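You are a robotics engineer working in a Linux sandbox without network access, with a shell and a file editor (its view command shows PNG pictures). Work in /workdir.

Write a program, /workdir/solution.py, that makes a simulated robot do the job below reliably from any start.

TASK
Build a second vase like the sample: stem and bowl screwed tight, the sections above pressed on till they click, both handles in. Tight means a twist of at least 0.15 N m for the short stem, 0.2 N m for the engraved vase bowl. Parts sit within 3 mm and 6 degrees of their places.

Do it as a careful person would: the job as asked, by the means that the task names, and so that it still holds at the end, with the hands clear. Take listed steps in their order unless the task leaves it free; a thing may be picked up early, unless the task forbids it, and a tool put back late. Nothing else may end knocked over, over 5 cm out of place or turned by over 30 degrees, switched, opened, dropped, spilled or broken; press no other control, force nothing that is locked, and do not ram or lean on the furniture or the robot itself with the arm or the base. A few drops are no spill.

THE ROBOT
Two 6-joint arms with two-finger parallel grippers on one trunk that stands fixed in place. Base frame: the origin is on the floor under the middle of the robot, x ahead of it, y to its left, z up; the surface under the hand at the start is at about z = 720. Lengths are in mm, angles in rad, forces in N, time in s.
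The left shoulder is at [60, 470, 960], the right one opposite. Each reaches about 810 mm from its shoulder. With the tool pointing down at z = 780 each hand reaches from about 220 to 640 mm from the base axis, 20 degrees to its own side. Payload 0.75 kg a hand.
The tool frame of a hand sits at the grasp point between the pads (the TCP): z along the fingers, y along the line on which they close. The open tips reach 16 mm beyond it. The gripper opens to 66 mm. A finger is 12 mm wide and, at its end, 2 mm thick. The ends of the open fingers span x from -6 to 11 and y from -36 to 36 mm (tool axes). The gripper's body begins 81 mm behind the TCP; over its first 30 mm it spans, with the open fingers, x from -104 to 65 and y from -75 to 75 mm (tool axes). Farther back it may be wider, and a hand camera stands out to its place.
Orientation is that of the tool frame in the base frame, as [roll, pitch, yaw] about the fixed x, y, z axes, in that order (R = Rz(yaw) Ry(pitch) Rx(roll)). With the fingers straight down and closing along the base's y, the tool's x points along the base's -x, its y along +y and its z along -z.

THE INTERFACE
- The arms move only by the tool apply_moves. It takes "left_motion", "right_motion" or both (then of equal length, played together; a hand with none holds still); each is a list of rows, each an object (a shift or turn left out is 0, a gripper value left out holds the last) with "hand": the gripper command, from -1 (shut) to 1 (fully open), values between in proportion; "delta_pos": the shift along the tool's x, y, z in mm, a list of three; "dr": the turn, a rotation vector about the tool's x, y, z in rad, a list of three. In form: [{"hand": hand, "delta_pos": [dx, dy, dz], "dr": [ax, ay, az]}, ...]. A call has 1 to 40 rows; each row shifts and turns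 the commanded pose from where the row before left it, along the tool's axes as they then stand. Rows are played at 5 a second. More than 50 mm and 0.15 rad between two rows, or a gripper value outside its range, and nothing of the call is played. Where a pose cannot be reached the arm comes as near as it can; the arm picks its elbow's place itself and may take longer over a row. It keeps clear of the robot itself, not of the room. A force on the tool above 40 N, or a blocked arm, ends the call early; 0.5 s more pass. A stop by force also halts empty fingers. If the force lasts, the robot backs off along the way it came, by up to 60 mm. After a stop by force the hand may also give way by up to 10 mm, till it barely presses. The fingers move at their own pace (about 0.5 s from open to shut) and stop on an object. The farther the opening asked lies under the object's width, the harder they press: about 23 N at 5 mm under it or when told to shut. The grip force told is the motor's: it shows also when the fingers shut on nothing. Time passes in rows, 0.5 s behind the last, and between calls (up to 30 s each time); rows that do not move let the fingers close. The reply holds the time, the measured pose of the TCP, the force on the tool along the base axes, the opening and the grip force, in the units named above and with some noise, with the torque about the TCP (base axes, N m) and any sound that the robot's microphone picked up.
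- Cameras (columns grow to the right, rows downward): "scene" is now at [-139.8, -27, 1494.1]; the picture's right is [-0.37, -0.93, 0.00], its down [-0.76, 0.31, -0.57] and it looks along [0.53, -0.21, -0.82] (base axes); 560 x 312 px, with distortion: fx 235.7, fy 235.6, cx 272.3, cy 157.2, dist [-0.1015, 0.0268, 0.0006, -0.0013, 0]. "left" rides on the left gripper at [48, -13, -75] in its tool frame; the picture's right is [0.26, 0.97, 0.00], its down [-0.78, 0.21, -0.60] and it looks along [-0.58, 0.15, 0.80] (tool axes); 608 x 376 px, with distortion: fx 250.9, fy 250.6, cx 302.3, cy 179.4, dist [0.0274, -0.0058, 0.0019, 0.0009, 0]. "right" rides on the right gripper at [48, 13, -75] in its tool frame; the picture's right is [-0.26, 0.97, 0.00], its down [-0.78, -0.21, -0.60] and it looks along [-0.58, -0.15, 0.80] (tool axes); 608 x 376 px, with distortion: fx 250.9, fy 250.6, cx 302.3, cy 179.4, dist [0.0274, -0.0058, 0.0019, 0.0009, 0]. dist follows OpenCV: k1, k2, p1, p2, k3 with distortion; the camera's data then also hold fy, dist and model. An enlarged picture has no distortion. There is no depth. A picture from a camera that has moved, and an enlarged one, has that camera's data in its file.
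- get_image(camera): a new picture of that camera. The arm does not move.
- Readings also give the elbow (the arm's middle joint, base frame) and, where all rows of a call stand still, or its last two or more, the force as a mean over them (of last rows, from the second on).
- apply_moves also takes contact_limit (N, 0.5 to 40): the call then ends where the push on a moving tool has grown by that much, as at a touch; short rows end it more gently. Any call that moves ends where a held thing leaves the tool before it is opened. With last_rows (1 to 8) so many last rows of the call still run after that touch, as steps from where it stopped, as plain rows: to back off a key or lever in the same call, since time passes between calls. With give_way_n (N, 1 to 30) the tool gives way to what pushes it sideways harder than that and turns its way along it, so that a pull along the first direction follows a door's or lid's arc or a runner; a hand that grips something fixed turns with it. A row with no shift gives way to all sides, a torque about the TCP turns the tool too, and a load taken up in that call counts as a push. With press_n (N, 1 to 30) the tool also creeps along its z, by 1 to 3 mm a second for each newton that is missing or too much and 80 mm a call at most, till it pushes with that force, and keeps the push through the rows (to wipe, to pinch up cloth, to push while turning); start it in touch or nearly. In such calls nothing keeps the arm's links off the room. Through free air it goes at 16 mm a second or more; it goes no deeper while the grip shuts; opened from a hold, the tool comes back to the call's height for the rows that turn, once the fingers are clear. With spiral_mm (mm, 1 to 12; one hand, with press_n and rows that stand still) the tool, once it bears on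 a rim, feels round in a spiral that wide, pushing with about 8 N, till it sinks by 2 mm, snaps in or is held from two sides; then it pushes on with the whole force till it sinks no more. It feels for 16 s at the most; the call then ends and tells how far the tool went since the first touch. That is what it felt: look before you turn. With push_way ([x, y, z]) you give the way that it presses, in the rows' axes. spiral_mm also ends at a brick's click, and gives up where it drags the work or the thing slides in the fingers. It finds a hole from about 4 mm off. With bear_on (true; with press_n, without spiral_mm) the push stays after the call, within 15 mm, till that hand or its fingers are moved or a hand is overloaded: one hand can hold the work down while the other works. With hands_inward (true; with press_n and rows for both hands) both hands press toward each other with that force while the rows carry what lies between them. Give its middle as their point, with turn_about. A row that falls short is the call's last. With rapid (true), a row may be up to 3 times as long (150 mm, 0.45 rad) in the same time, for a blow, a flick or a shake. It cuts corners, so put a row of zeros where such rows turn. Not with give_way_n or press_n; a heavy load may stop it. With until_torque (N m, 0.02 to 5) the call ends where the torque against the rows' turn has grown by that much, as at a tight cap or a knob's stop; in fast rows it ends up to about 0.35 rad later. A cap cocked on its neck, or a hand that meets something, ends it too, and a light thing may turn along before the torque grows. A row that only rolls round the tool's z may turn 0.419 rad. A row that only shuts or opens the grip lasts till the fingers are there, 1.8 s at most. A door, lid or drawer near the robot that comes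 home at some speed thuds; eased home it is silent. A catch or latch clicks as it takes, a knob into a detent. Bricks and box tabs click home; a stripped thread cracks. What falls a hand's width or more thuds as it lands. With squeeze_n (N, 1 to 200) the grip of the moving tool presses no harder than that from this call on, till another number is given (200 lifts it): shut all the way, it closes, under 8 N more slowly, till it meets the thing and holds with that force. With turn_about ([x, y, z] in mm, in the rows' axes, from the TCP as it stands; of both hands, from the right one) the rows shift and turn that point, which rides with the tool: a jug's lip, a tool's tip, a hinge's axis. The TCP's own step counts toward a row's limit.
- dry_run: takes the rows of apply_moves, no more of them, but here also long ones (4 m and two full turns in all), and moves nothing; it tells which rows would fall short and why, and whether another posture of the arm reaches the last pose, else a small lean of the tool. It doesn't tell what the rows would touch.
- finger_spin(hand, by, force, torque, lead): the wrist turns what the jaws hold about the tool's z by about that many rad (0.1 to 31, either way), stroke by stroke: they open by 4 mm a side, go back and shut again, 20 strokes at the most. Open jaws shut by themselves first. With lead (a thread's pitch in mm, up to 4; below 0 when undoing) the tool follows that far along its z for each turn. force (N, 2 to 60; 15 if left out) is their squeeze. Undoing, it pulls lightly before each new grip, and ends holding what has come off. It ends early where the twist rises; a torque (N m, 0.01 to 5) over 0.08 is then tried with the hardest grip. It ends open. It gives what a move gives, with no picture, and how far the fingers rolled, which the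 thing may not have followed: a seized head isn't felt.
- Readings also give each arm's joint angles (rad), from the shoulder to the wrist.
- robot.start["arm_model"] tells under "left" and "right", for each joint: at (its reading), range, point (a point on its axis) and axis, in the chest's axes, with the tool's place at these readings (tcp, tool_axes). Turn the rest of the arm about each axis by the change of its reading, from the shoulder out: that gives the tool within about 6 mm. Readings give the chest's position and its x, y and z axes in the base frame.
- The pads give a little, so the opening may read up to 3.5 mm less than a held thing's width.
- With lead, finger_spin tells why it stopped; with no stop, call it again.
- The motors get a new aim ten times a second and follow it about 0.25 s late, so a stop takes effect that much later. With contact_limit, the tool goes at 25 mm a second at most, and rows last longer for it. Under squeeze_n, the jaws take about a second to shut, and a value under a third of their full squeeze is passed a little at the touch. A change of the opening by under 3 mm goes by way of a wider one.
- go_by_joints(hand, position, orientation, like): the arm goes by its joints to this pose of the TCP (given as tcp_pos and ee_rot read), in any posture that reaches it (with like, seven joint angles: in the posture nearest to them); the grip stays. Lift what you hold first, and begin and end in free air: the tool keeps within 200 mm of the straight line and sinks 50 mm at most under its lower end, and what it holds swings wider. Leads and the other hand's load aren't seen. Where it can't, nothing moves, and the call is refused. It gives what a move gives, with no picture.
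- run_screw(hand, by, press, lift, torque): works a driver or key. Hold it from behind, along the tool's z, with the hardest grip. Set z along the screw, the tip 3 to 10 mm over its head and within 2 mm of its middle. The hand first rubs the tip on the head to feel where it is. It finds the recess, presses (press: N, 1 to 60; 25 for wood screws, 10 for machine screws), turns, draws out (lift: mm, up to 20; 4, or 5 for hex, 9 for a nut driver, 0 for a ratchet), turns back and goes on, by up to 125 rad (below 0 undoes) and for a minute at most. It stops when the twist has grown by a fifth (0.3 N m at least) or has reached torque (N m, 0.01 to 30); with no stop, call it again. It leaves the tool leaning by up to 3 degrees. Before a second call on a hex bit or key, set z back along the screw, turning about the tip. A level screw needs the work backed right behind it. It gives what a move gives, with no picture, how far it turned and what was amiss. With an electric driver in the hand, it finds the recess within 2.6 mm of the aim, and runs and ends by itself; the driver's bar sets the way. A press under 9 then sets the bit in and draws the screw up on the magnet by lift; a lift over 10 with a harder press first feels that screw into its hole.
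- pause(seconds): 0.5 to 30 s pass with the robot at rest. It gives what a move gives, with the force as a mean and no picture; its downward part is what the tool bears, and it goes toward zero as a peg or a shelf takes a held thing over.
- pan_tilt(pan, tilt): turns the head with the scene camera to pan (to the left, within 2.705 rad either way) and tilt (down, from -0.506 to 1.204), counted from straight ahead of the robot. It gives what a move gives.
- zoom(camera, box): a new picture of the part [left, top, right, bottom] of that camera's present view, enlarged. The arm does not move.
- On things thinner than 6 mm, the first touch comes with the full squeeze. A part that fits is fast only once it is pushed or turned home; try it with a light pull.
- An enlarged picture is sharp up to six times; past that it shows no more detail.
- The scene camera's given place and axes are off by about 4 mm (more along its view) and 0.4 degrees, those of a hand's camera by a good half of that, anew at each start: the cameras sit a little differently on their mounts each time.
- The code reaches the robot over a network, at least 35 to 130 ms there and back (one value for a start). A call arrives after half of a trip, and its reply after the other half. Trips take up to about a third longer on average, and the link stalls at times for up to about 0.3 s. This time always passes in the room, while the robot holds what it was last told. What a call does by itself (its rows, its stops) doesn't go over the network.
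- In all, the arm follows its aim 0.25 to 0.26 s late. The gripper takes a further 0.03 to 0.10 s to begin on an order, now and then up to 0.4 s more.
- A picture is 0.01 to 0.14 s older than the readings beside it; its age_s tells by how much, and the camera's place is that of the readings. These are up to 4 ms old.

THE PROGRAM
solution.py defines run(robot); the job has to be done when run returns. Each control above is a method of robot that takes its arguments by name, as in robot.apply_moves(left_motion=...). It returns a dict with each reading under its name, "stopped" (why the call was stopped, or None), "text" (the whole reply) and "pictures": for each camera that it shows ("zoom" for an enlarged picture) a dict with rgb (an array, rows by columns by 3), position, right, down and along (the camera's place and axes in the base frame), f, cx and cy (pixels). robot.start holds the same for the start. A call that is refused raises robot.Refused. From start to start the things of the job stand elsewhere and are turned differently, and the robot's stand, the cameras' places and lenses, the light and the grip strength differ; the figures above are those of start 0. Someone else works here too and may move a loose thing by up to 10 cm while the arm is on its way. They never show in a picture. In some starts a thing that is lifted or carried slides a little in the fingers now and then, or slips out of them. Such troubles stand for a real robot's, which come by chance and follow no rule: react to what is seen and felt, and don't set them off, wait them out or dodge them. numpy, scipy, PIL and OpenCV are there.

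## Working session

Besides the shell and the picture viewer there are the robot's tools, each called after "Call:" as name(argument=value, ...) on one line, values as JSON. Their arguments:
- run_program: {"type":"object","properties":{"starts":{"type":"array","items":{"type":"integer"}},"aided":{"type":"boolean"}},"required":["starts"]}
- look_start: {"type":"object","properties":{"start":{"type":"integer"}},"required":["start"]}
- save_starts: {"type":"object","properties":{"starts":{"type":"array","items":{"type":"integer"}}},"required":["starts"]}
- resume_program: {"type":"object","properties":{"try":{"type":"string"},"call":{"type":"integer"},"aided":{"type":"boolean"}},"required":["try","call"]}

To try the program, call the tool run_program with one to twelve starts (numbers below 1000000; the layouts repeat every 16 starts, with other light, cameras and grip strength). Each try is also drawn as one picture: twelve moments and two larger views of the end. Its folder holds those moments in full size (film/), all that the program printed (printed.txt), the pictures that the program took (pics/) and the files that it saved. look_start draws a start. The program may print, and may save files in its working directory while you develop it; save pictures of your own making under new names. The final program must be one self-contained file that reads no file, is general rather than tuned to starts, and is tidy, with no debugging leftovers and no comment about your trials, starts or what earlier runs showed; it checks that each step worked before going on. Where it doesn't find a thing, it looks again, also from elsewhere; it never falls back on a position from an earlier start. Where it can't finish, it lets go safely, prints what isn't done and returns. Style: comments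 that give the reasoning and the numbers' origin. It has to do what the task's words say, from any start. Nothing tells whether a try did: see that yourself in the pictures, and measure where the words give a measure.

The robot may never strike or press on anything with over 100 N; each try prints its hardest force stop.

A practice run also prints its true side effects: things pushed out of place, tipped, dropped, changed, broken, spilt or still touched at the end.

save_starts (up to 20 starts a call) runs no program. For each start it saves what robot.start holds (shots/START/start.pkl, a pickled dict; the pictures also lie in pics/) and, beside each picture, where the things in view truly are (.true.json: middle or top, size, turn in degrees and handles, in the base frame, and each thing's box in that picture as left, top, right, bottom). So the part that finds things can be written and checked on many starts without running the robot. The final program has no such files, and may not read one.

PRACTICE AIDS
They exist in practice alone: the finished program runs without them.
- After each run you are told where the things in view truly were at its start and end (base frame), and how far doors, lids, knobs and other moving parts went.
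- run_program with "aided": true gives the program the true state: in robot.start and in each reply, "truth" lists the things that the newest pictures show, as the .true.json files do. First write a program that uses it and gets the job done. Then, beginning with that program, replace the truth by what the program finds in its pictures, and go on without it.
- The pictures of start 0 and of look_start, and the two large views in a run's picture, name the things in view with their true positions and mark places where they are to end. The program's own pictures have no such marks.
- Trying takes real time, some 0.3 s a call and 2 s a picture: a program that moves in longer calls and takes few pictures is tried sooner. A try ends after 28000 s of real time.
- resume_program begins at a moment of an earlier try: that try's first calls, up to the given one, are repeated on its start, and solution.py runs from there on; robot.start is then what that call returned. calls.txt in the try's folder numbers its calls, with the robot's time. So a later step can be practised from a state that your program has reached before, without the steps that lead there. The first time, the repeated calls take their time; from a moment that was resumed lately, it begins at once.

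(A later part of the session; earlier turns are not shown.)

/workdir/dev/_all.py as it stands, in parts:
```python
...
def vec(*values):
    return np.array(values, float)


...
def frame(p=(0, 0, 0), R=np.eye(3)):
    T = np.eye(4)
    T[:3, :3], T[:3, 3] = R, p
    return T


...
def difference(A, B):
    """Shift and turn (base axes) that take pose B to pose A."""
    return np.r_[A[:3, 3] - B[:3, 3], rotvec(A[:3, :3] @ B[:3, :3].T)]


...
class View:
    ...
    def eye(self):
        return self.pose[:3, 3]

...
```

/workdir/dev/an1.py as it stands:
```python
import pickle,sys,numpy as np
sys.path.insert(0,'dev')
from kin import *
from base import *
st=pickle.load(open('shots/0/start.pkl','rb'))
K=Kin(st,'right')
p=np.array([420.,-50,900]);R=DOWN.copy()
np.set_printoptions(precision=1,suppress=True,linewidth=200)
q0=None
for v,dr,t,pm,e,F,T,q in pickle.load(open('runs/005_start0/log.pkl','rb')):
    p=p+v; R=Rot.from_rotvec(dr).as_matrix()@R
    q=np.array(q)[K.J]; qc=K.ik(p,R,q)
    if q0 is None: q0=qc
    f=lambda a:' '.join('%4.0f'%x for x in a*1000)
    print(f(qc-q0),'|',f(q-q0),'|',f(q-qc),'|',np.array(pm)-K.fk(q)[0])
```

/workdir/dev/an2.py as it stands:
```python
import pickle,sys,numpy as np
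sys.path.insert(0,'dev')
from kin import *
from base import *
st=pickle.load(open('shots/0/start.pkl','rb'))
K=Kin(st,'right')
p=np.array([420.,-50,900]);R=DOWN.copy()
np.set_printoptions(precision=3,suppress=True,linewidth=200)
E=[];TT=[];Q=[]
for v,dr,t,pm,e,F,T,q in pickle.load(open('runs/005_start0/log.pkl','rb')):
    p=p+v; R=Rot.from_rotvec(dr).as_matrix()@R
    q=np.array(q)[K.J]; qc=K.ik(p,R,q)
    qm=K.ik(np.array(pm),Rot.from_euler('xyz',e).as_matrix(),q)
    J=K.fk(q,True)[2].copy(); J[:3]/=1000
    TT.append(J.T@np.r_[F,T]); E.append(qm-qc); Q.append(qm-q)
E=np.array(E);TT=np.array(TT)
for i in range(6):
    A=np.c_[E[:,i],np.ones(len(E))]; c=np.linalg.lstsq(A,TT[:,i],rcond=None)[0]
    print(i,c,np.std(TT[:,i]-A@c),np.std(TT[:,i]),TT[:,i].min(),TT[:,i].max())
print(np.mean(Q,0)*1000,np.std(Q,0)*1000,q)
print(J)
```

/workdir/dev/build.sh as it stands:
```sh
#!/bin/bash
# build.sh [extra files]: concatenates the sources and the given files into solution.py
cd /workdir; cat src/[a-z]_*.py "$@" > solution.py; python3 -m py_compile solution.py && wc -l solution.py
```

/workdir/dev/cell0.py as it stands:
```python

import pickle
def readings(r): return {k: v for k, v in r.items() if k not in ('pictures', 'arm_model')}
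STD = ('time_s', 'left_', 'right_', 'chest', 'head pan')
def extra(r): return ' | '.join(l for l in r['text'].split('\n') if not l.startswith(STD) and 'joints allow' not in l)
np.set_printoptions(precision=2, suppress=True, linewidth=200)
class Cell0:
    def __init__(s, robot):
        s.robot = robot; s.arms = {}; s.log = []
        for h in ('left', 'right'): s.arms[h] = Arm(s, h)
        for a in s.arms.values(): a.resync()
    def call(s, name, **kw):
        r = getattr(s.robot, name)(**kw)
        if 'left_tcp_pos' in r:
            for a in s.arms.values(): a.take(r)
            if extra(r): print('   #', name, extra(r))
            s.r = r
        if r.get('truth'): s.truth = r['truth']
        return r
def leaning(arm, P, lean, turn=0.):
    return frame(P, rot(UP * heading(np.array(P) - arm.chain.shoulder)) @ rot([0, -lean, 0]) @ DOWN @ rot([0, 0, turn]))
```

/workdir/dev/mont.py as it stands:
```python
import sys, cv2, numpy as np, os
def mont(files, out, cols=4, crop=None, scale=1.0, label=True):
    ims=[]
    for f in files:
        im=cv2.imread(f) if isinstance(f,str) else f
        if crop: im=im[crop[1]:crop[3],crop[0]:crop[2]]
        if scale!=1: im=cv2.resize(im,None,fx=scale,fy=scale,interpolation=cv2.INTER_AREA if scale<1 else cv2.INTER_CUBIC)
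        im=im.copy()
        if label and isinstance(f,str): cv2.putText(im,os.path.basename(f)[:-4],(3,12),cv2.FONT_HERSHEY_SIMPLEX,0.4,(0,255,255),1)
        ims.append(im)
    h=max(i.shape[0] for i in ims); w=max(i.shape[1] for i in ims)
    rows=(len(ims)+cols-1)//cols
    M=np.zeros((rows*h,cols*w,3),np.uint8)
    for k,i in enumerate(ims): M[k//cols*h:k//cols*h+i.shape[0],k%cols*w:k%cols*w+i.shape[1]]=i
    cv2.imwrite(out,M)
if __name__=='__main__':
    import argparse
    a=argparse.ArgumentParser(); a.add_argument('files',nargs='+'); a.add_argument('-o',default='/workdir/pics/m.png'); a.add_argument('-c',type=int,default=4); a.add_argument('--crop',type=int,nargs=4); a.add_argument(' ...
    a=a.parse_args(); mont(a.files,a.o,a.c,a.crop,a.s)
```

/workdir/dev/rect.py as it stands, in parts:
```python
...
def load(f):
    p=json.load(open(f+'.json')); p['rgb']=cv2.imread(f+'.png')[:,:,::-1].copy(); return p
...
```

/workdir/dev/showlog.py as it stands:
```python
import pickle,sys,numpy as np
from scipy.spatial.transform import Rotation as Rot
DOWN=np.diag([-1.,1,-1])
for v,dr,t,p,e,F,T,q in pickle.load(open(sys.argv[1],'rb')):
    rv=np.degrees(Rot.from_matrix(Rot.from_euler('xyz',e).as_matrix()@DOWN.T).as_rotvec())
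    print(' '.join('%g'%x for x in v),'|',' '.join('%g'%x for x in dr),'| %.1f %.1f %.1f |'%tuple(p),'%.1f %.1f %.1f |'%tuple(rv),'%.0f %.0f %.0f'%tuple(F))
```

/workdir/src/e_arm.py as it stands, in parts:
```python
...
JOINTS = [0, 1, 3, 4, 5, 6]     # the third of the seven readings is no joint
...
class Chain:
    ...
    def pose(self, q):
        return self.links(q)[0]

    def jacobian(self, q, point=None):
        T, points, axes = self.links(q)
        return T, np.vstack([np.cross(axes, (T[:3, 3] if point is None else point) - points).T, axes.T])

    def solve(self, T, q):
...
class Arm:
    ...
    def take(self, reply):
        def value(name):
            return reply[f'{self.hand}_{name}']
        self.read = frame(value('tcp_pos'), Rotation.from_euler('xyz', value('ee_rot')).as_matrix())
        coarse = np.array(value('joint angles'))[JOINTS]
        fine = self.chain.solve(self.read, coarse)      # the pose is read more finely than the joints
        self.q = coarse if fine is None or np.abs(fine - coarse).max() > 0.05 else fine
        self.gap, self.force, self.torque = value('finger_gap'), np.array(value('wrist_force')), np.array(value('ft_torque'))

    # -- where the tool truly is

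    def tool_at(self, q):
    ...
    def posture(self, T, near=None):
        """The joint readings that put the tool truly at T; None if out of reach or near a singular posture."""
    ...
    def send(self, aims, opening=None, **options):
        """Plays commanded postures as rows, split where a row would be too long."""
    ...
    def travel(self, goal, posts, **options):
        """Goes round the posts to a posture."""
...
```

```bash
cd /workdir; python3 dev/an1.py | cut -d'|' -f1-3
```

```text
   0    0    0    0    0    0 |    2   -3    2    2    7    3 |    2   -3    2    2    7    3 
   0    0    0    0    0    0 |    2   -3    2    2    7    3 |    2   -3    2    2    7    3 
   0    0    0    0    0    0 |    2   -3    2    2    7    3 |    2   -3    2    2    7    3 
   0    0    0    0    0    0 |    2   -3    2    2    7    3 |    2   -3    2    2    7    3 
  -1    3   -6   -0    3   -1 |    2    1   -3    2   11    3 |    3   -3    3    2    8    4 
  -3    7  -13   -0    6   -3 |   -0    4  -10    2   14    1 |    2   -3    3    2    8    3 
  -4   10  -19   -0    9   -4 |   -2    6  -12    2   14   -1 |    2   -5    7    2    6    3 
  -5   14  -25   -0   12   -5 |   -3   10  -19    2   18   -2 |    2   -4    6    2    7    3 
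  -7   17  -32   -0   15   -7 |   -3   13  -26    2   19   -2 |    3   -5    6    2    5    4 
  -8   21  -38   -0   18   -8 |   -5   18  -36    2   24   -4 |    3   -3    2    2    7    4 
 -10   24  -45   -0   21  -10 |   -7   22  -45    2   30   -6 |    2   -3    0    2    9    3 
 -11   28  -52   -0   24  -11 |   -9   27  -54    2   33   -8 |    1   -1   -2    2    9    2 
 -10   24  -45   -0   21  -10 |   -9   27  -54    2   33   -8 |    0    2   -9    2   12    1 
  -8   21  -38   -0   18   -8 |   -9   27  -54    2   33   -8 |   -1    6  -16    2   16   -0 
  -7   17  -32   -0   15   -7 |   -9   29  -50    2   28   -8 |   -3   11  -18    2   14   -2 
  -5   14  -25   -0   12   -5 |   -9   29  -43    2   24   -8 |   -4   15  -18    2   13   -3 
  -4   10  -19   -0    9   -4 |   -9   29  -29    2   18   -8 |   -5   18  -10    2   10   -4 
  -3    7  -13   -0    6   -3 |   -9   29  -26    2   14   -8 |   -7   22  -13    2    8   -6 
  -1    3   -6   -0    3   -1 |   -9   29  -15    2   11   -8 |   -8   25   -9    2    8   -7 
  -0   -0    0    0   -0   -0 |   -7   24  -10    2    9   -6 |   -7   24  -10    2    9   -6 
   1    4   -7    0    3    1 |   -7   24  -10    2    9   -6 |   -9   20   -3    2    6   -8 
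   2    8  -15    0    7    2 |   -3   24  -12    2   12   -4 |   -6   16    3    2    6   -7 
   4   12  -22    0   10    4 |   -3   24  -17    2   16   -2 |   -7   12    5    2    6   -6 
   5   16  -30    0   14    5 |   -2   22  -24    2   18   -2 |   -7    6    6    2    5   -7 
   6   20  -37    0   17    6 |   -0   22  -36    2   24    1 |   -6    2    1    2    7   -5 
   7   24  -45    0   21    7 |   -0   22  -40    2   26    1 |   -7   -3    5    2    5   -7 
   8   28  -53    0   24    8 |   -0   24  -47    2   30    1 |   -9   -5    6    2    6   -8 
   9   33  -61    0   28    9 |    2   29  -57    2   35    3 |   -8   -4    4    2    7   -7 
   8   28  -53    0   24    8 |    2   32  -61    2   35    3 |   -7    3   -8    2   11   -6 
   7   24  -45    0   21    7 |    2   32  -61    2   33    3 |   -5    7  -16    2   12   -5 
   6   20  -37    0   17    6 |    2   32  -59    2   31    3 |   -4   12  -22    2   14   -3 
   5   16  -30    0   14    5 |    2   32  -47    2   26    3 |   -3   16  -17    2   13   -2 
   4   12  -22    0   10    4 |    2   32  -41    2   23    3 |   -2   20  -19    2   13   -1 
   2    8  -15    0    7    2 |    2   32  -31    2   19    3 |   -1   24  -16    2   13    0 
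   1    4   -7    0    3    1 |    2   31  -21    2   14    3 |    0   27  -14    2   11    1 
   0   -0    0   -0   -0    0 |    2   25  -12    2   11    3 |    2   25  -12    2   11    3 
  -0   -1   -2   -0    3    0 |    2   25  -12    2   11    3 |    2   25  -10    2    8    3 
  -0   -1   -5   -0    6    0 |    2   25  -12    2   12    3 |    2   26   -7    2    6    3 
  -0   -1   -7   -0    9    0 |    2   24  -12    2   12    3 |    2   25   -5    2    3    3 
  -0   -2  -10   -0   12    0 |    2   22  -12    2   14    3 |    2   24   -2    2    3    3 
  -0   -2  -12   -0   15    0 |    2   20  -12    2   23    3 |    2   22    0    2    9    3 
  -0   -3  -15   -0   18    0 |    2   20  -12    2   23    3 |    2   22    3    2    6    2 
  -0   -3  -17   -0   21    0 |    2   20  -14    2   26    3 |    2   23    3    2    6    2 
  -0   -4  -20   -0   24    0 |    2   20  -19    2   30    3 |    2   23    1    2    7    2 
  -0   -3  -17   -0   21    0 |    2   20  -19    2   30    3 |    2   23   -2    2   10    2 
  -0   -3  -15   -0   18    0 |    2   18  -21    2   28    3 |    2   20   -6    2   11    2 
  -0   -2  -12   -0   15    0 |    2   18  -21    2   24    3 |    2   20   -9    2   10    3 
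  -0   -2  -10   -0   12    0 |    2   18  -21    2   24    3 |    2   20  -11    2   13    3 
  -0   -1   -7   -0    9    0 |    2   18  -17    2   16    1 |    2   19  -10    2    7    1 
  -0   -1   -5   -0    6    0 |    2   18  -15    2   16    1 |    2   19  -10    2   10    1 
  -0   -1   -2   -0    3    0 |    2   18  -15    2   14    1 |    2   18  -13    2   11    1 
   0   -0    0    0   -0    0 |    2   18  -15    2   12    1 |    2   18  -15    2   12    1 
   0    3   12    0  -14   -0 |    2   18   -7    2    0    1 |    2   15  -19    2   15    1 
   0    6   23    0  -29   -0 |   -0   18    7    2  -17    1 |   -0   12  -16    2   12    1 
   0    9   33    0  -43   -0 |   -0   18   21    2  -31    1 |   -0    9  -12    2   12    1 
   0   13   44    0  -56   -0 |   -0   18   35    2  -47    1 |   -0    5   -9    2   10    1 
   0   17   53    0  -70   -0 |   -0   18   44    2  -61    1 |   -0    1   -9    2    9    1 
   0   21   62    0  -83   -0 |   -0   18   53    2  -75    1 |   -0   -3   -9    2    8    1 
   0   25   71    0  -96   -0 |   -0   22   58    2  -85    1 |   -0   -4  -13    2   11    1 
   0   30   79    0 -109   -0 |   -0   24   68    2  -99    1 |   -0   -6  -11    2   10    1 
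   0   30   79    0 -109   -0 |   -0   25   68    2  -99    1 |   -0   -5  -11    2   10    1 
   0   30   79    0 -109   -0 |   -0   27   70    2  -99    1 |   -0   -3   -9    2   10    1 
   0   30   79    0 -109   -0 |   -0   27   70    2  -99    1 |   -0   -3   -9    2   10    1 
  -0    0   -0   -0    0   -0 |   -0   24    9    2    2    1 |   -0   24    9    2    2    1 
  -0    0   -0    0    0   -0 |   -0   24    7    2    4    1 |   -0   24    7    2    4    1 
  -0    0   -0    0    0   -0 |   -0   22    7    2    5    1 |   -0   22    7    2    5    1 
   0    0    0   -0   -0    0 |   -0   22    6    4    5    1 |   -0   22    6    4    5    1 
  -2   -8   14    7  -14   -3 |   -0   20    6    4    2    1 |    2   27   -8   -2   16    4 
  -5  -15   28   13  -28   -6 |   -2   15   11   13  -16   -2 |    2   30  -17    0   12    4 
  -7  -23   42   20  -42  -10 |   -3    4   28   20  -35   -4 |    4   26  -14    1    7    5 
  -9  -30   56   27  -56  -13 |   -5   -3   41   23  -42   -6 |    4   27  -15   -3   14    7 
  -7  -23   42   20  -42  -10 |   -5   -3   41   20  -40   -6 |    2   19   -1    1    2    3 
  -5  -15   28   13  -28   -6 |   -5   -4   25   13  -16   -6 |   -1   11   -3    0   12   -0 
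  -2   -8   14    7  -14   -3 |   -5   -4   14    8   -5   -6 |   -3    3   -0    2    9   -3 
  -0    0    0    0   -0   -0 |   -5    1   -3   -1    9   -4 |   -5    1   -3   -1    9   -4 
  -3    7  -12    8   12   -3 |   -5    6  -10    4   21   -4 |   -3   -1    3   -3    9   -1 
  -5   14  -25   15   25   -7 |   -5    8  -17   11   26   -6 |    0   -6    8   -4    2    0 
  -8   21  -38   23   37  -10 |   -5   17  -29   18   40   -6 |    3   -4    9   -4    3    3 
 -11   28  -51   30   50  -13 |   -5   20  -38   25   47   -6 |    5   -8   13   -5   -3    6 
  -8   21  -38   23   37  -10 |   -5   20  -40   25   47   -6 |    3   -1   -2    3   10    3 
  -5   14  -25   15   25   -7 |   -5   22  -40   16   37   -6 |    0    8  -15    1   13    0 
  -3    7  -12    8   12   -3 |   -5   22  -26    9   23   -6 |   -3   15  -13    2   11   -3 
  -0   -0    0    0   -0   -0 |   -5   22  -10    4    9   -6 |   -5   22  -10    4    9   -6 
   0    0   -0   -0    0  -10 |   -3   22  -10    1    9   -6 |   -3   22  -10    1    9    4 
   0    0   -0   -0    0  -20 |   -3   20  -10    2   11  -15 |   -3   20  -10    2   11    5 
   0   -0    0   -0    0  -30 |   -3   20  -10   -1   11  -23 |   -3   20  -10   -1   11    7 
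   0   -0    0   -0    0  -40 |   -3   20  -12    1   14  -34 |   -3   20  -12    1   14    6 
   0   -0    0   -0    0  -30 |   -3   20   -5   -3   11  -34 |   -3   20   -5   -3   11   -4 
   0    0   -0   -0    0  -20 |   -3   20   -5    1   12  -30 |   -3   20   -5    1   12  -10 
   0    0   -0   -0    0  -10 |   -3   20   -7    1    9  -13 |   -3   20   -7    1    9   -3 
  -0   -0    0    0   -0   -0 |   -3   20   -7   -1   11   -4 |   -3   20   -7   -1   11   -4 
```

```bash
cd /workdir; python3 dev/an2.py | head -8; python3 dev/showlog.py runs/005_start0/log.pkl | sed -n '1,22p;50,95p'
```

```text
0 [18.118  0.008] 0.2846267543644905 0.29089250718583254 -0.6196132052345781 0.6887000560967125
1 [-11.274   0.271] 0.6641893338391647 0.6764354802710405 -1.3352168619096547 1.6145467858769946
2 [109.334   0.608] 0.6736165588018673 1.1368741323478981 -1.9307720673254072 1.910724279531093
3 [-4.971  0.008] 0.10928467133891158 0.10973750325900819 -0.24089159837231977 0.24511017768179244
4 [-83.538   0.662] 0.8163040814438549 0.8677475813974304 -1.4766704188963182 1.3954441331013396
5 [5.685 0.006] 0.022762361034843023 0.03207466210902309 -0.06939882862197246 0.07056659530359675
[ 0.495  0.353 -0.547  0.617  0.349  0.514] [0.703 0.985 1.573 0.732 1.477 1.027] [0.859 0.808 0.874 0.    1.484 0.857]
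[[-0.417 -0.045 -0.152 -0.151 -0.13  -0.   ]
0 0 0 | 0 0 0 | 417.7 -50.4 900.7 | -0.2 0.5 -0.1 | -4 -4 -0
0 0 0 | 0 0 0 | 417.8 -50.4 900.8 | -0.2 0.5 -0.1 | -4 -4 -1
0 0 0 | 0 0 0 | 417.9 -50.4 900.8 | -0.2 0.3 -0.1 | -4 -5 -1
0 0 0 | 0 0 0 | 418.0 -50.3 900.9 | -0.2 0.3 -0.1 | -3 -4 -0
1 0 0 | 0 0 0 | 418.2 -50.2 901.1 | -0.2 0.4 0.0 | -4 -4 -0
1 0 0 | 0 0 0 | 419.3 -50.3 900.8 | -0.2 0.4 -0.1 | -4 -4 -2
1 0 0 | 0 0 0 | 419.7 -50.1 900.6 | -0.2 0.4 0.0 | -4 -4 -1
1 0 0 | 0 0 0 | 421.0 -50.5 900.9 | -0.2 0.4 -0.1 | -4 -5 -0
1 0 0 | 0 0 0 | 421.5 -49.9 900.6 | -0.2 0.4 -0.1 | -5 -4 -1
1 0 0 | 0 0 0 | 423.1 -49.9 900.9 | -0.2 0.4 -0.1 | -5 -4 -0
1 0 0 | 0 0 0 | 423.9 -49.8 900.9 | -0.2 0.4 -0.1 | -4 -6 -1
1 0 0 | 0 0 0 | 425.4 -49.8 901.3 | -0.2 0.4 -0.1 | -4 -5 -1
-1 0 0 | 0 0 0 | 425.5 -49.8 901.3 | -0.2 0.4 -0.1 | -1 -2 1
-1 0 0 | 0 0 0 | 425.7 -49.6 901.3 | -0.2 0.3 -0.1 | -0 -0 1
-1 0 0 | 0 0 0 | 425.7 -49.3 899.5 | -0.1 0.3 -0.1 | 3 3 2
-1 0 0 | 0 0 0 | 425.4 -50.2 897.7 | -0.2 0.4 -0.1 | 3 3 1
-1 0 0 | 0 0 0 | 424.3 -51.3 893.4 | -0.6 0.7 -0.1 | 4 3 -1
-1 0 0 | 0 0 0 | 423.6 -51.6 892.2 | -0.7 0.8 -0.1 | 4 4 -0
-1 0 0 | 0 0 0 | 422.6 -52.8 889.0 | -0.9 1.0 -0.1 | 4 5 -0
-1 0 0 | 0 0 0 | 421.6 -53.1 890.0 | -0.9 1.0 0.0 | 5 5 -1
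0 1 0 | 0 0 0 | 421.2 -52.7 890.1 | -0.9 1.0 0.0 | 4 4 0
0 1 0 | 0 0 0 | 420.0 -51.9 890.9 | -0.9 1.0 0.0 | -1 -2 -1
0 0 -1 | 0 0 0 | 418.3 -49.4 894.6 | -0.7 0.8 -0.1 | 4 3 1
0 0 -1 | 0 0 0 | 418.5 -49.2 894.6 | -0.6 0.8 -0.1 | 3 3 -0
0 0 -1 | 0 0 0 | 418.7 -49.1 894.6 | -0.5 0.7 -0.1 | 2 3 0
0 0 -5 | 0 0 0 | 419.2 -49.1 892.1 | -0.4 0.6 -0.1 | 3 4 0
0 0 -5 | 0 0 0 | 419.3 -48.8 888.0 | -0.2 0.5 -0.1 | 3 3 -0
0 0 -5 | 0 0 0 | 419.2 -49.0 883.9 | -0.2 0.5 -0.1 | 2 3 0
0 0 -5 | 0 0 0 | 418.9 -49.1 879.5 | -0.1 0.4 -0.1 | 1 2 1
0 0 -5 | 0 0 0 | 419.1 -48.9 876.6 | -0.0 0.2 -0.1 | 2 2 1
0 0 -5 | 0 0 0 | 419.5 -48.6 873.8 | 0.2 0.1 -0.1 | 0 2 1
0 0 -5 | 0 0 0 | 419.8 -48.1 871.0 | 0.4 -0.1 -0.1 | 0 0 2
0 0 -5 | 0 0 0 | 420.2 -48.1 866.7 | 0.4 -0.1 -0.1 | -0 0 0
0 0 0 | 0 0 0 | 420.1 -48.3 866.2 | 0.4 -0.1 -0.1 | 0 0 2
0 0 0 | 0 0 0 | 419.8 -48.7 864.4 | 0.3 -0.0 -0.1 | -1 -2 0
0 0 0 | 0 0 0 | 419.8 -48.8 864.2 | 0.2 0.1 -0.1 | -1 -1 1
0 0 40 | 0 0 0 | 416.7 -52.6 884.4 | -1.4 1.5 -0.1 | -0 0 -2
0 0 0 | 0 0 0 | 416.6 -52.7 885.3 | -1.3 1.4 -0.1 | 1 0 -2
0 0 0 | 0 0 0 | 417.0 -52.6 886.0 | -1.3 1.4 -0.1 | -0 0 -2
0 0 0 | 0 0 0 | 416.8 -52.4 886.6 | -1.3 1.4 -0.1 | -1 0 -2
0 0 0 | 0.01 0 0 | 417.5 -51.7 887.5 | -1.0 1.2 -0.1 | 1 3 -1
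0 0 0 | 0.01 0 0 | 418.4 -48.9 889.3 | 0.1 0.9 -0.1 | 4 6 1
0 0 0 | 0.01 0 0 | 418.3 -48.8 889.2 | 0.8 0.8 -0.1 | 5 6 -0
0 0 0 | 0.01 0 0 | 418.1 -49.3 889.4 | 1.1 0.9 -0.1 | 5 5 -0
0 0 0 | -0.01 0 0 | 418.1 -50.3 889.5 | 0.8 0.8 -0.1 | 1 2 -1
0 0 0 | -0.01 0 0 | 418.4 -51.9 894.7 | 0.3 0.8 0.0 | -2 -3 -1
0 0 0 | -0.01 0 0 | 419.5 -52.3 897.8 | 0.1 0.5 -0.0 | -3 -3 -1
0 0 0 | -0.01 0 0 | 421.3 -52.6 900.3 | -0.3 0.3 -0.0 | -1 -3 -0
0 0 0 | 0 0.01 0 | 419.9 -52.6 900.1 | -0.5 0.8 0.0 | -4 -4 -1
0 0 0 | 0 0.01 0 | 418.8 -51.6 901.0 | -0.3 1.1 -0.0 | -5 -5 -1
0 0 0 | 0 0.01 0 | 417.9 -50.9 900.3 | -0.5 1.8 -0.0 | -4 -4 -0
0 0 0 | 0 0.01 0 | 417.0 -50.1 900.7 | -0.3 2.2 -0.0 | -4 -4 -1
0 0 0 | 0 -0.01 0 | 417.2 -49.9 900.8 | -0.3 2.2 -0.0 | -4 -5 -1
0 0 0 | 0 -0.01 0 | 420.2 -49.7 900.2 | -0.2 1.4 -0.0 | 2 2 1
0 0 0 | 0 -0.01 0 | 421.0 -50.6 895.9 | -0.4 1.1 0.0 | 4 4 1
0 0 0 | 0 -0.01 0 | 421.0 -51.8 891.4 | -0.6 0.9 -0.0 | 3 4 -0
0 0 0 | 0 0 0.01 | 421.1 -51.9 891.5 | -0.8 0.8 0.1 | 4 4 1
0 0 0 | 0 0 0.01 | 420.5 -52.1 891.5 | -0.8 0.9 0.6 | 1 1 -1
0 0 0 | 0 0 0.01 | 420.9 -52.3 891.7 | -0.9 0.8 1.1 | 2 4 -0
0 0 0 | 0 0 0.01 | 420.4 -52.5 892.1 | -1.0 1.0 1.7 | 3 3 1
0 0 0 | 0 0 -0.01 | 420.5 -53.4 890.7 | -1.2 0.9 1.7 | -0 -1 -1
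0 0 0 | 0 0 -0.01 | 419.7 -52.7 890.9 | -1.0 1.1 1.5 | -0 -0 -1
0 0 0 | 0 0 -0.01 | 420.1 -52.2 891.1 | -0.9 0.9 0.5 | 2 2 -0
0 0 0 | 0 0 -0.01 | 420.2 -52.8 891.2 | -1.1 0.9 0.0 | 0 -0 -1
```

```bash
cd /workdir; ls runs/007_start1/pics | grep png | tr '\n' ' '; tail -32 runs/007_start1/solution.py; cat dev/t5.py dev/t6.py
```

```text
000_left.png 000_right.png 000_scene.png 006_scene.png 007_zoom.png 008_left.png 011_scene.png 012_zoom.png 013_left.png 016_scene.png 017_zoom.png 018_left.png 021_scene.png 022_zoom.png 023_left.png         c = project(pic, P)[0]
        H, W = pic['rgb'].shape[:2]
        hw = half * W / H
        x = min(max(c[0], hw), W - hw); y = min(max(c[1], half), H - half)
        r = s.robot.zoom(camera=cam, box=[int(x - hw), int(y - half), int(x + hw), int(y + half)])
        s.truth = r.get('truth')
        return r['pictures']['zoom']
    def thing(s, name):
        return [t for t in s.truth if t['name'] == name]

import pickle
SHOULDER = {'left': np.array([60., 470, 960]), 'right': np.array([60., -470, 960])}
def lean_pose(hand, P, lean, swing=0.):
    v = np.asarray(P)[:2] - SHOULDER[hand][:2]
    return Rz(math.atan2(v[1], v[0]) + swing) @ Ry(-lean) @ DOWN
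class Rec:
    def __init__(s): s.items = []
    def add(s, **kw): s.items.append(kw)
    def save(s, name='rec.pkl'): pickle.dump(s.items, open(name, 'wb'))
def readings(r): return {k: v for k, v in r.items() if k not in ('pictures', 'text', 'arm_model')}

def run(robot):
    d = Dev(robot); rec = Rec()
    d.goto('right', [250, -520, 1100], show=False)
    d.r = robot.pan_tilt(pan=0.35, tilt=0.6)
    for R, p, grip in ((DOWN, [330, 150, 1080], 1), (Rz(-math.pi / 2) @ DOWN, [330, 150, 1080], 1), (Rz(-0.9) @ Ry(-0.9) @ DOWN, [380, 100, 1150], 0), (Rz(-0.9) @ Ry(-0.9) @ DOWN @ Rz(1.57), [380, 100, 1150], -1)):
        d.goto('left', p, R, grip=grip)
        d.do('left', [{}] * 4, show=False)
        pic = d.image('scene')
        P, Q = pose(d.r, 'left')
        rec.add(pic=d.zoom_at('scene', pic, P - Q[:, 2] * 80, 60), r=readings(d.r), hand=d.image('left'))
    rec.save()
from lib import *
from scipy.optimize import least_squares
exec(open('/workdir/dev/arm0.py').read())
R=pickle.load(open('/workdir/runs/007_start1/rec.pkl','rb'))
obs=[(R[1],-1,33.05,(225,108.5),(224,132),[(191,197),(101,368)],(60,124)),(R[2],-1,16.45,(268,119),(262,142),[(179,375)],(120,151.5)),(R[1],1,33.05,(387.5,148.5),(377.5,167.5),[(398,265),(420,375)],(520,220)),(R[2],1,16.45,(349,139),(341,160),[(368,375)],(500,229))]
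def res(x):
    dy,xn,xf,zt,sf,sn,so,t,zf=x; out=[]
    for r,s,g,near,far,fe,oe in obs:
        v=View(r['hand']); v.pose=shifted(inverse(read_pose(r['r'],'left'))@v.told,[0,dy,0])
        out+=list(v.project(vec(xn,s*(g+1.0),zt))-near)+list(v.project(vec(xf,s*g,zf))-far)
        def dist(a,b,p):
            L=v.project(a+(b-a)*np.linspace(0,1,400)[:,None]); i=min(np.linalg.norm(L-p,axis=1).argmin(),398); d=unit(L[i+1]-L[i]); e=p-L[i]; return d[0]*e[1]-d[1]*e[0]
        for p in fe: out.append(dist(vec(xf,s*g,zf),vec(xf-sf*80,s*g,zf-80),p))
        out.append(dist(vec(xn,s*(g+t),zt),vec(xn+sn*60,s*(g+t+so*60),zt-60),oe))
    return out+[t-2,zf-zt]
s=least_squares(res,[-3,6,-6,16,0.1,0.1,0.5,2,16]); print(s.x,np.round(s.fun,1))
from lib import *
R=pickle.load(open('/workdir/runs/008_start8/rec.pkl','rb'))[1:]
prev=None; S={}
for r in R:
    e=(r['q']-r['aim'])*1000
    if r['kind']=='wide' and prev is not None:
        for j in range(6):
            d=r['aim'][j]-prev['aim'][j]
            if abs(d)>0.04: S.setdefault((j,int(np.sign(d))),[]).append((round(r['q'][1],1),int(round(e[j]))))
    if r['kind']=='play': print(r['joint'],-r['sign'],e.round(0),r['r']['left_wrist_force'],r['r']['left_ft_torque'])
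    prev=r
for k in sorted(S): print(k,[b for a,b in sorted(S[k])])
```

```bash
cd /workdir; python3 dev/mont.py runs/007_start1/pics/013_left.png runs/007_start1/pics/018_left.png runs/007_start1/pics/023_left.png runs/007_start1/pics/012_zoom.png runs/007_start1/pics/017_zoom.png runs/007_start1/pics/022_zoom.png -c 3; cat runs/007_start1/pics/013_left.json; python3 - <<'E'
import pickle
s=pickle.load(open('/workdir/shots/0/start.pkl','rb'))
print({k:v for k,v in s.items() if k not in('pictures','text','truth','arm_model')})
E
```

```text
{"position": [317.6, 198.4, 1155.1], "right": [0.9663, 0.2576, 0.0001], "down": [0.2071, -0.7771, 0.5942], "along": [0.1531, -0.5742, -0.8043], "f": 250.9, "cx": 302.3, "cy": 179.4, "fy": 250.6, "dist": [0.0274, -0.0058, 0.0019, 0.0009, 0], "model": "radial", "age_s": 0.022}{'stopped': None, 'time_s': 0.0, 'left_tcp_pos': [324.3, 141.5, 1037.4], 'left_ee_rot': [3.124, -0.014, 3.138], 'left_wrist_force': [0.8, -0.5, -0.6], 'left_ft_torque': [-0.02, 0.03, 0.0], 'left_finger_gap': 66.0, 'left_grasp_force': 0.1, 'left_joint angles': [0.894, 0.229, 0.0, 1.347, 0.002, 1.588, 0.888], 'left_elbow': [139.0, 372.1, 1239.7], 'right_tcp_pos': [329.9, -124.4, 1027.5], 'right_ee_rot': [-3.124, -0.014, -3.137], 'right_wrist_force': [-1.0, -0.2, -0.4], 'right_ft_torque': [-0.01, -0.05, -0.02], 'right_finger_gap': 66.1, 'right_grasp_force': 0.0, 'right_joint angles': [0.908, 0.291, 0.0, 1.29, 0.002, 1.583, 0.902], 'right_elbow': [148.2, -357.8, 1231.4], 'chest position': [0.1, -0.1, 960.0], 'chest axes': [[1.0, -0.0002, 0.0], [0.0002, 1.0, 0.0], [0.0, 0.0, 1.0]], 'head pan, tilt': [-0.382, 0.967]}
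```

View /workdir/pics/m.png

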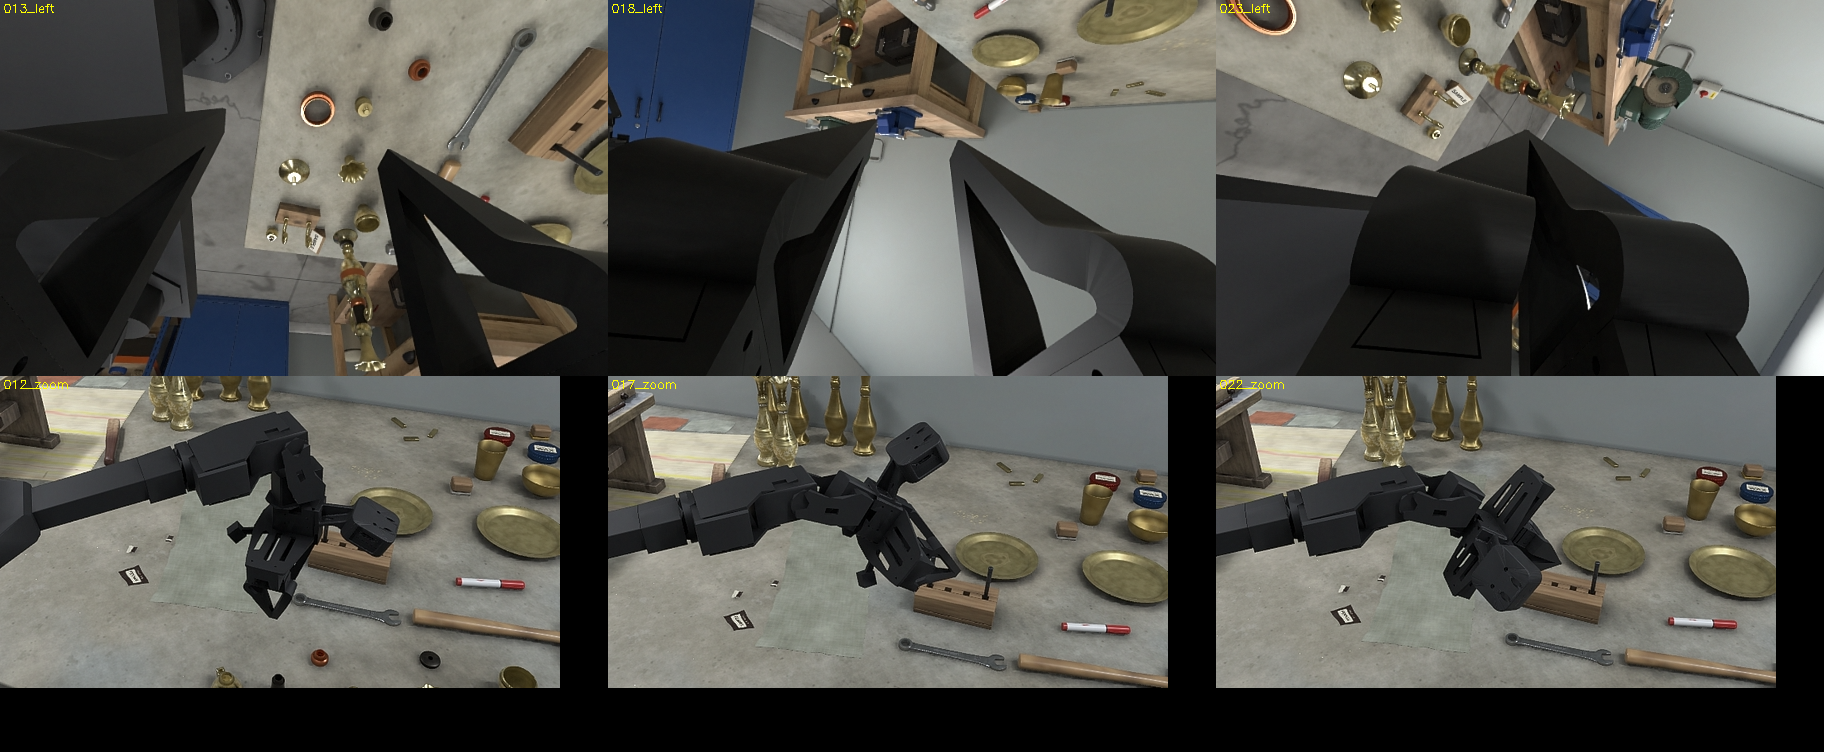

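```bash
cd /workdir; cat dev/t2.py dev/t3.py dev/t4.py; python3 - <<'E'
import pickle,json,glob
for s in (0,1,3,6):
    f=sorted(glob.glob(f'/workdir/shots/{s}/pics/*scene.true.json'))[0]
    t=json.load(open(f))
    t=t if isinstance(t,list) else t.get('things',t)
    print(s,[(x['name'][:8],x['centre'][:2]) for x in t])
print(t[0])
E
```

```text
from lib import *
exec(open('/workdir/dev/arm0.py').read())
run=sys.argv[1]
R=pickle.load(open(f'/workdir/runs/{run}/rec.pkl','rb'))
B=list(truth_bodies(R[0]['truth']).values())
out=[];Z=[]
for r in R[1:]:
    v=mkview(r['pic'],white=np.ones(3)); best=None
    uv=v.project([[b.pose[0,3]+45,b.pose[1,3],720] for b in B]); ok=v.shows([b.pose[:3,3] for b in B],10)
    if 'white' not in globals():
        px=v.rgb[:100].reshape(-1,3); med=np.median(px,axis=0); white=med.mean()/med; grey=med.mean()
    v=mkview(r['pic'],white=white); v.grey=grey
    for roll in np.arange(-4,5,2)*0.0175:
        v.pose=v.told@frame(R=rot([0,0,roll]))
        s,sc=best_shift(v,B,B,40)
        if best is None or sc>best[0]: best=(sc,s,v.pose)
    sc,s,v.pose=best
    v.pose=v.pose@frame(R=rot([s[1]/280,-s[0]/280,0]))
    m=Mover(v.eye,10,0.05)
    q=fit([(v,m)],B,(10,8,6,4,3,2,1.5,1))
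    n=sum(a for a,b in q); g=sum(a*b for a,b in q)/max(n,1)
    h=r['hand']; read=read_pose(r['r'],h); mount=inverse(read)@v.told
    true=v.pose@inverse(mount)
    d=difference(true,read)
    out.append(dict(r,pic=None,true=true,read=read,mount=mount,cov=m.cov,good=g,cam=v.pose))
    print(r['kind'],r.get('joint',''),r.get('sign',''),'%.2f %d %.2f'%(sc,n,g),d[:3].round(1),np.degrees(d[3:]).round(1),'sd',np.sqrt(np.diag(m.cov))[:3].round(1),r['q'].round(1) if r['kind']=='wide' else '')
    if r['kind']=='wide': Z.append(draw(v,B))
pickle.dump((R[0],out),open(f'/workdir/runs/{run}/cal.pkl','wb'))
mont(Z[:9],'/workdir/pics/m.png',3)
from lib import *
D='/workdir/runs/004_start0/pics/'
B=stack_bodies(frame([605,-315,720],rot(UP*-math.pi/2)))
Z=[]
for wide,zs in (('008_right',('009_zoom','010_zoom')),('012_right',('013_zoom','014_zoom','015_zoom'))):
    v=mkview(loadpic(D+wide),white=np.ones(3)); v.grey=130
    s,sc=best_shift(v,B,B,40); v.pose=v.pose@frame(R=rot([s[1]/280,-s[0]/280,0]))
    m=Mover(v.eye,10,0.05); q=fit([(v,m)],B,(10,8,6,4,3,2,1.5,1))
    corr=v.pose@inverse(v.told)
    vs=[mkview(loadpic(D+z),white=np.ones(3)) for z in zs]
    for w in vs: w.pose=corr@w.told; w.grey=130
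    m=Mover(v.eye,10,0.05); q=fit([(w,m) for w in vs],B,(4,3,2,1.5,1,0.7)); print(q,m.x,vs[0].eye)
    for w in vs: Z.append(draw(w,B,1.5,5)[::-1,::-1])
mont([Z[i] for i in (0,1,2,4)],'/workdir/pics/m.png',2)
from lib import *
exec(open('/workdir/dev/arm0.py').read())
R0,out=pickle.load(open(f'/workdir/runs/{sys.argv[1]}/cal.pkl','rb'))
st=dict(R0['start'],arm_model=R0['model']); C=Chain(st,'left')
out=[o for o in out if o['kind']=='wide']
rows=[]
for o in out:
    T,J=C.jacobian(o['q']); q=C.solve(o['true'],o['q'])
    rows.append(np.r_[o['q'],np.degrees(q-o['q'])])
rows=np.array(rows); print(rows[np.argsort(rows[:,4])].round(2))
def test(name,feat,mountterm=True):
    A=[];b=[];raw=[];Araw=[]
    for o in out:
        q=o['q']; T,J=C.jacobian(q); cam=o['read']@o['mount']
        d=difference(o['cam'],cam)
        Jc=J.copy(); Jc[:3]+=np.cross(J[3:].T,cam[:3,3]-T[:3,3]).T
        F=feat(q,T,J); M=np.hstack([Jc[:,[i]]*f for i,f in F])
        M=np.hstack([M,np.kron(np.eye(2),T[:3,:3])])
        W=np.linalg.cholesky(np.linalg.inv(o['cov']*2+np.diag([.3]*3+[.002]*3)**2)).T
        A.append(W@M); b.append(W@d); raw.append(d); Araw.append(M)
    A=np.vstack(A);b=np.concatenate(b); n=A.shape[1]
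    P=np.diag([1/0.1]*(n-6)+[1/2.5]*3+[1/0.004]*3)
    x=np.linalg.lstsq(np.vstack([A,P]),np.r_[b,np.zeros(n)],rcond=None)[0]
    res=np.array(raw)-np.array(Araw)@x
    print(name,'chi',np.std(b-A@x).round(2),res.std(0)[:3],np.degrees(res.std(0)[3:]),'\n  ',np.degrees(x[:-6]),x[-6:-3],np.degrees(x[-3:]))
mid=np.mean([o['q'] for o in out],0)
off=lambda q,T,J:[(i,1) for i in range(6)]
test('off',off)
test('off+gain',lambda q,T,J:off(q,T,J)+[(i,q[i]-mid[i]) for i in range(6)])
def grav(q,T,J):
    T,pts,ax=C.links(q); com=T[:3,3]-120*T[:3,2]
    return [(i,np.cross(ax[i],com-pts[i])[2]/(100 if i>2 else 400)) for i in (1,2,3,4)]
test('off+grav',lambda q,T,J:off(q,T,J)+grav(q,T,J))
test('off+gain+grav',lambda q,T,J:off(q,T,J)+[(i,q[i]-mid[i]) for i in range(6)]+grav(q,T,J))
test('off+sin',lambda q,T,J:off(q,T,J)+[(i,f(q[i])) for i in range(6) for f in (np.sin,np.cos)])
0 [('vase foo', [467.0, -12.0]), ('black fo', [481.0, 95.0]), ('scroll h', [519.0, -257.0]), ('scroll h', [464.0, -249.0]), ('short st', [477.0, -99.0]), ('engraved', [626.0, -154.0]), ('copper b', [375.0, 28.0]), ('lugged s', [562.0, 83.0]), ('copper c', [543.0, 6.0]), ('black ne', [503.0, 227.0]), ('round kn', [406.0, -152.0]), ('fluted m', [548.0, 166.0]), ('handle b', [493.0, -246.0]), ('sample v', [605.0, -315.0]), ('sample s', [525.0, -335.0])]
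1 [('vase foo', [375.0, -125.0]), ('black fo', [597.0, -67.0]), ('scroll h', [436.0, -258.0]), ('scroll h', [380.0, -254.0]), ('short st', [462.0, 48.0]), ('engraved', [562.0, -201.0]), ('copper b', [386.0, 24.0]), ('lugged s', [405.0, 253.0]), ('copper c', [531.0, 121.0]), ('black ne', [438.0, 173.0]), ('round kn', [358.0, -329.0]), ('fluted m', [481.0, -71.0]), ('sample v', [555.0, -315.0]), ('handle b', [409.0, -249.0]), ('sample s', [475.0, -335.0]), ('spanner', [670.0, 100.0])]
3 [('vase foo', [514.0, 129.0]), ('black fo', [309.0, 87.0]), ('scroll h', [357.0, -76.0]), ('scroll h', [306.0, -54.0]), ('short st', [265.0, 186.0]), ('engraved', [326.0, -204.0]), ('copper b', [424.0, 104.0]), ('lugged s', [387.0, 238.0]), ('copper c', [516.0, 311.0]), ('black ne', [512.0, 57.0]), ('round kn', [437.0, 35.0]), ('fluted m', [357.0, 367.0]), ('handle b', [334.0, -59.0]), ('sample v', [505.0, -165.0]), ('spanner', [620.0, 250.0]), ('sample s', [425.0, -185.0])]
6 [('vase foo', [422.0, -29.0]), ('black fo', [399.0, -195.0]), ('scroll h', [322.0, -221.0]), ('scroll h', [267.0, -235.0]), ('short st', [283.0, 6.0]), ('engraved', [420.0, -127.0]), ('copper b', [312.0, -127.0]), ('lugged s', [381.0, 164.0]), ('copper c', [319.0, -50.0]), ('black ne', [389.0, 39.0]), ('round kn', [224.0, -67.0]), ('fluted m', [276.0, 149.0]), ('sample v', [455.0, -315.0]), ('handle b', [293.0, -221.0]), ('sample s', [375.0, -335.0]), ('spanner', [570.0, 100.0])]
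{'name': 'vase foot', 'centre': [422.0, -29.0, 741.0], 'size': [66.0, 66.0, 43.0], 'yaw': -85.0, 'tilt': 0, 'foot_top_z': [720.0, 763.0], 'box': [312, 160, 330, 175]}
```

```bash
cd /workdir; python3 - <<'E'
s=open('src/e_arm.py').read()
old=s[s.index("        self.read = frame(value('tcp_pos')"):s.index("        self.gap, self.force")]
new='''        read = frame(value('tcp_pos'), Rotation.from_euler('xyz', value('ee_rot')).as_matrix())
        # Joints are read in steps of 0.1 degree, the TCP to 0.1 mm: together they tell more than either.
        q = np.array(value('joint angles'))[JOINTS]
        T, J = self.chain.jacobian(q)
        weight = vec(0.15, 0.15, 0.15, 0.002, 0.002, 0.002) ** -2.0
        self.q = q + np.linalg.solve(J.T @ (J * weight[:, None]) + np.eye(6) / 0.0006 ** 2, J.T @ (weight * difference(read, T)))
        self.read = self.chain.pose(self.q)
'''
s=s.replace(old,new); open('src/e_arm.py','w').write(s)
E
cat > dev/x2.py <<'E'

def run(robot):
    c = Cell0(robot); a = c.arms['left']; b = c.arms['right']
    posts = [(455, -315, 60, 1010)]
    b.travel(b.posture(leaning(b, [280, -500, 1080], 0.1)), posts)
    a.travel(a.posture(leaning(a, [360, 100, 900], 0.1)), posts)
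    log = []
    def step(tag, d, n=1, rest=0, **kw):
        d = np.array(d, float) * 0.001
        r = a.send([a.aim + d * k / n for k in range(1, n + 1)] + [a.aim + d] * rest, **kw)
        log.append(dict(tag=tag, aim=a.aim.copy(), q=a.q.copy(), r=readings(r)))
    one = np.ones(6)
    step('init', one * 40, 4, 2)
    for i in range(6): step('zero', one * 0, 1)
    for i in range(12): step('tiny', one * 0.01 * (-1) ** i, 1)
    for i in range(16): step('up1', one, 1)
    for i in range(16): step('up1rest', one, 1, 3)
    for i in range(12): step('up4', one * 4, 4, 0)
    for i in range(12): step('up4fast', one * 4, 1, 0)
    for i in range(24): step('down2', one * -2, 1)
    for i in range(12): step('down4', one * -4, 4, 0)
    for i in range(8): step('downlim', one * -4, 1, 0, contact_limit=20)
    step('centre', [4, 13, 9, 2, 3, 5], 1)
    for i in range(12): step('tiny', one * 0.01 * (-1) ** i, 1)
    for i in range(12): step('tiny5', one * 0.01 * (-1) ** i, 5)
    for i in range(12): step('roll', [0, 0, 0, 0, 0, 100 * (-1) ** i], 2)
    pickle.dump((robot.start['arm_model'], log), open('log.pkl', 'wb'))
E
dev/build.sh dev/cell0.py dev/x2.py
```

```text
848 solution.py
```

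Call:
run_program(starts=[6], aided=true)

```text
start 6: the program ran to its end; ended at 168 s after 160 calls; force stops 0; side effects: none; picture: runs/010_start6/film.png
truly, at the start (base frame, mm): vase foot middle [422.0, -29.0, 741.0], turned -85.0 degrees; black foot bead middle [399.0, -195.0, 725.0], turned -94.0 degrees; scroll handle middle [322.0, -221.0, 773.0], turned -76.0 degrees; scroll handle middle [267.0, -235.0, 773.0], turned -76.0 degrees; short stem middle [283.0, 6.0, 740.0], turned -4.0 degrees; engraved vase bowl middle [420.0, -127.0, 748.0], turned 86.0 degrees; copper band middle [312.0, -127.0, 731.0], turned 6.0 degrees; lugged shoulder middle [381.0, 164.0, 745.0], turned 25.0 degrees; copper collar middle [319.0, -50.0, 730.0], turned 99.0 degrees; black neck middle [389.0, 39.0, 741.0], turned -113.0 degrees; round knop middle [224.0, -67.0, 734.0], turned -141.0 degrees; fluted mouth middle [276.0, 149.0, 743.0], turned 166.0 degrees; sample vase middle [455.0, -315.0, 864.0], turned -90.0 degrees; handle block middle [293.0, -221.0, 732.0], turned 14.0 degrees; sample sign middle [375.0, -335.0, 733.0], turned -90.0 degrees; spanner middle [570.0, 100.0, 725.0], turned -85.0 degrees
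truly, at the end (base frame, mm): vase foot middle [422.0, -29.0, 741.0], turned -85.0 degrees; black foot bead middle [399.0, -195.0, 725.0], turned -94.0 degrees; scroll handle middle [322.0, -221.0, 773.0], turned -76.0 degrees; scroll handle middle [267.0, -235.0, 773.0], turned -76.0 degrees; short stem middle [283.0, 6.0, 740.0], turned -4.0 degrees; engraved vase bowl middle [420.0, -127.0, 748.0], turned 86.0 degrees; copper band middle [312.0, -127.0, 731.0], turned 6.0 degrees; lugged shoulder middle [381.0, 164.0, 745.0], turned 25.0 degrees; copper collar middle [319.0, -50.0, 730.0], turned 99.0 degrees; black neck middle [389.0, 39.0, 741.0], turned -113.0 degrees; round knop middle [224.0, -67.0, 734.0], turned -141.0 degrees; fluted mouth middle [276.0, 149.0, 743.0], turned 166.0 degrees; spanner middle [570.0, 100.0, 725.0], turned -85.0 degrees; sample vase middle [455.0, -315.0, 864.0], turned -90.0 degrees; handle block middle [293.0, -221.0, 732.0], turned 14.0 degrees; ring punch middle [714.0, 60.0, 790.0], turned -90.0 degrees
```

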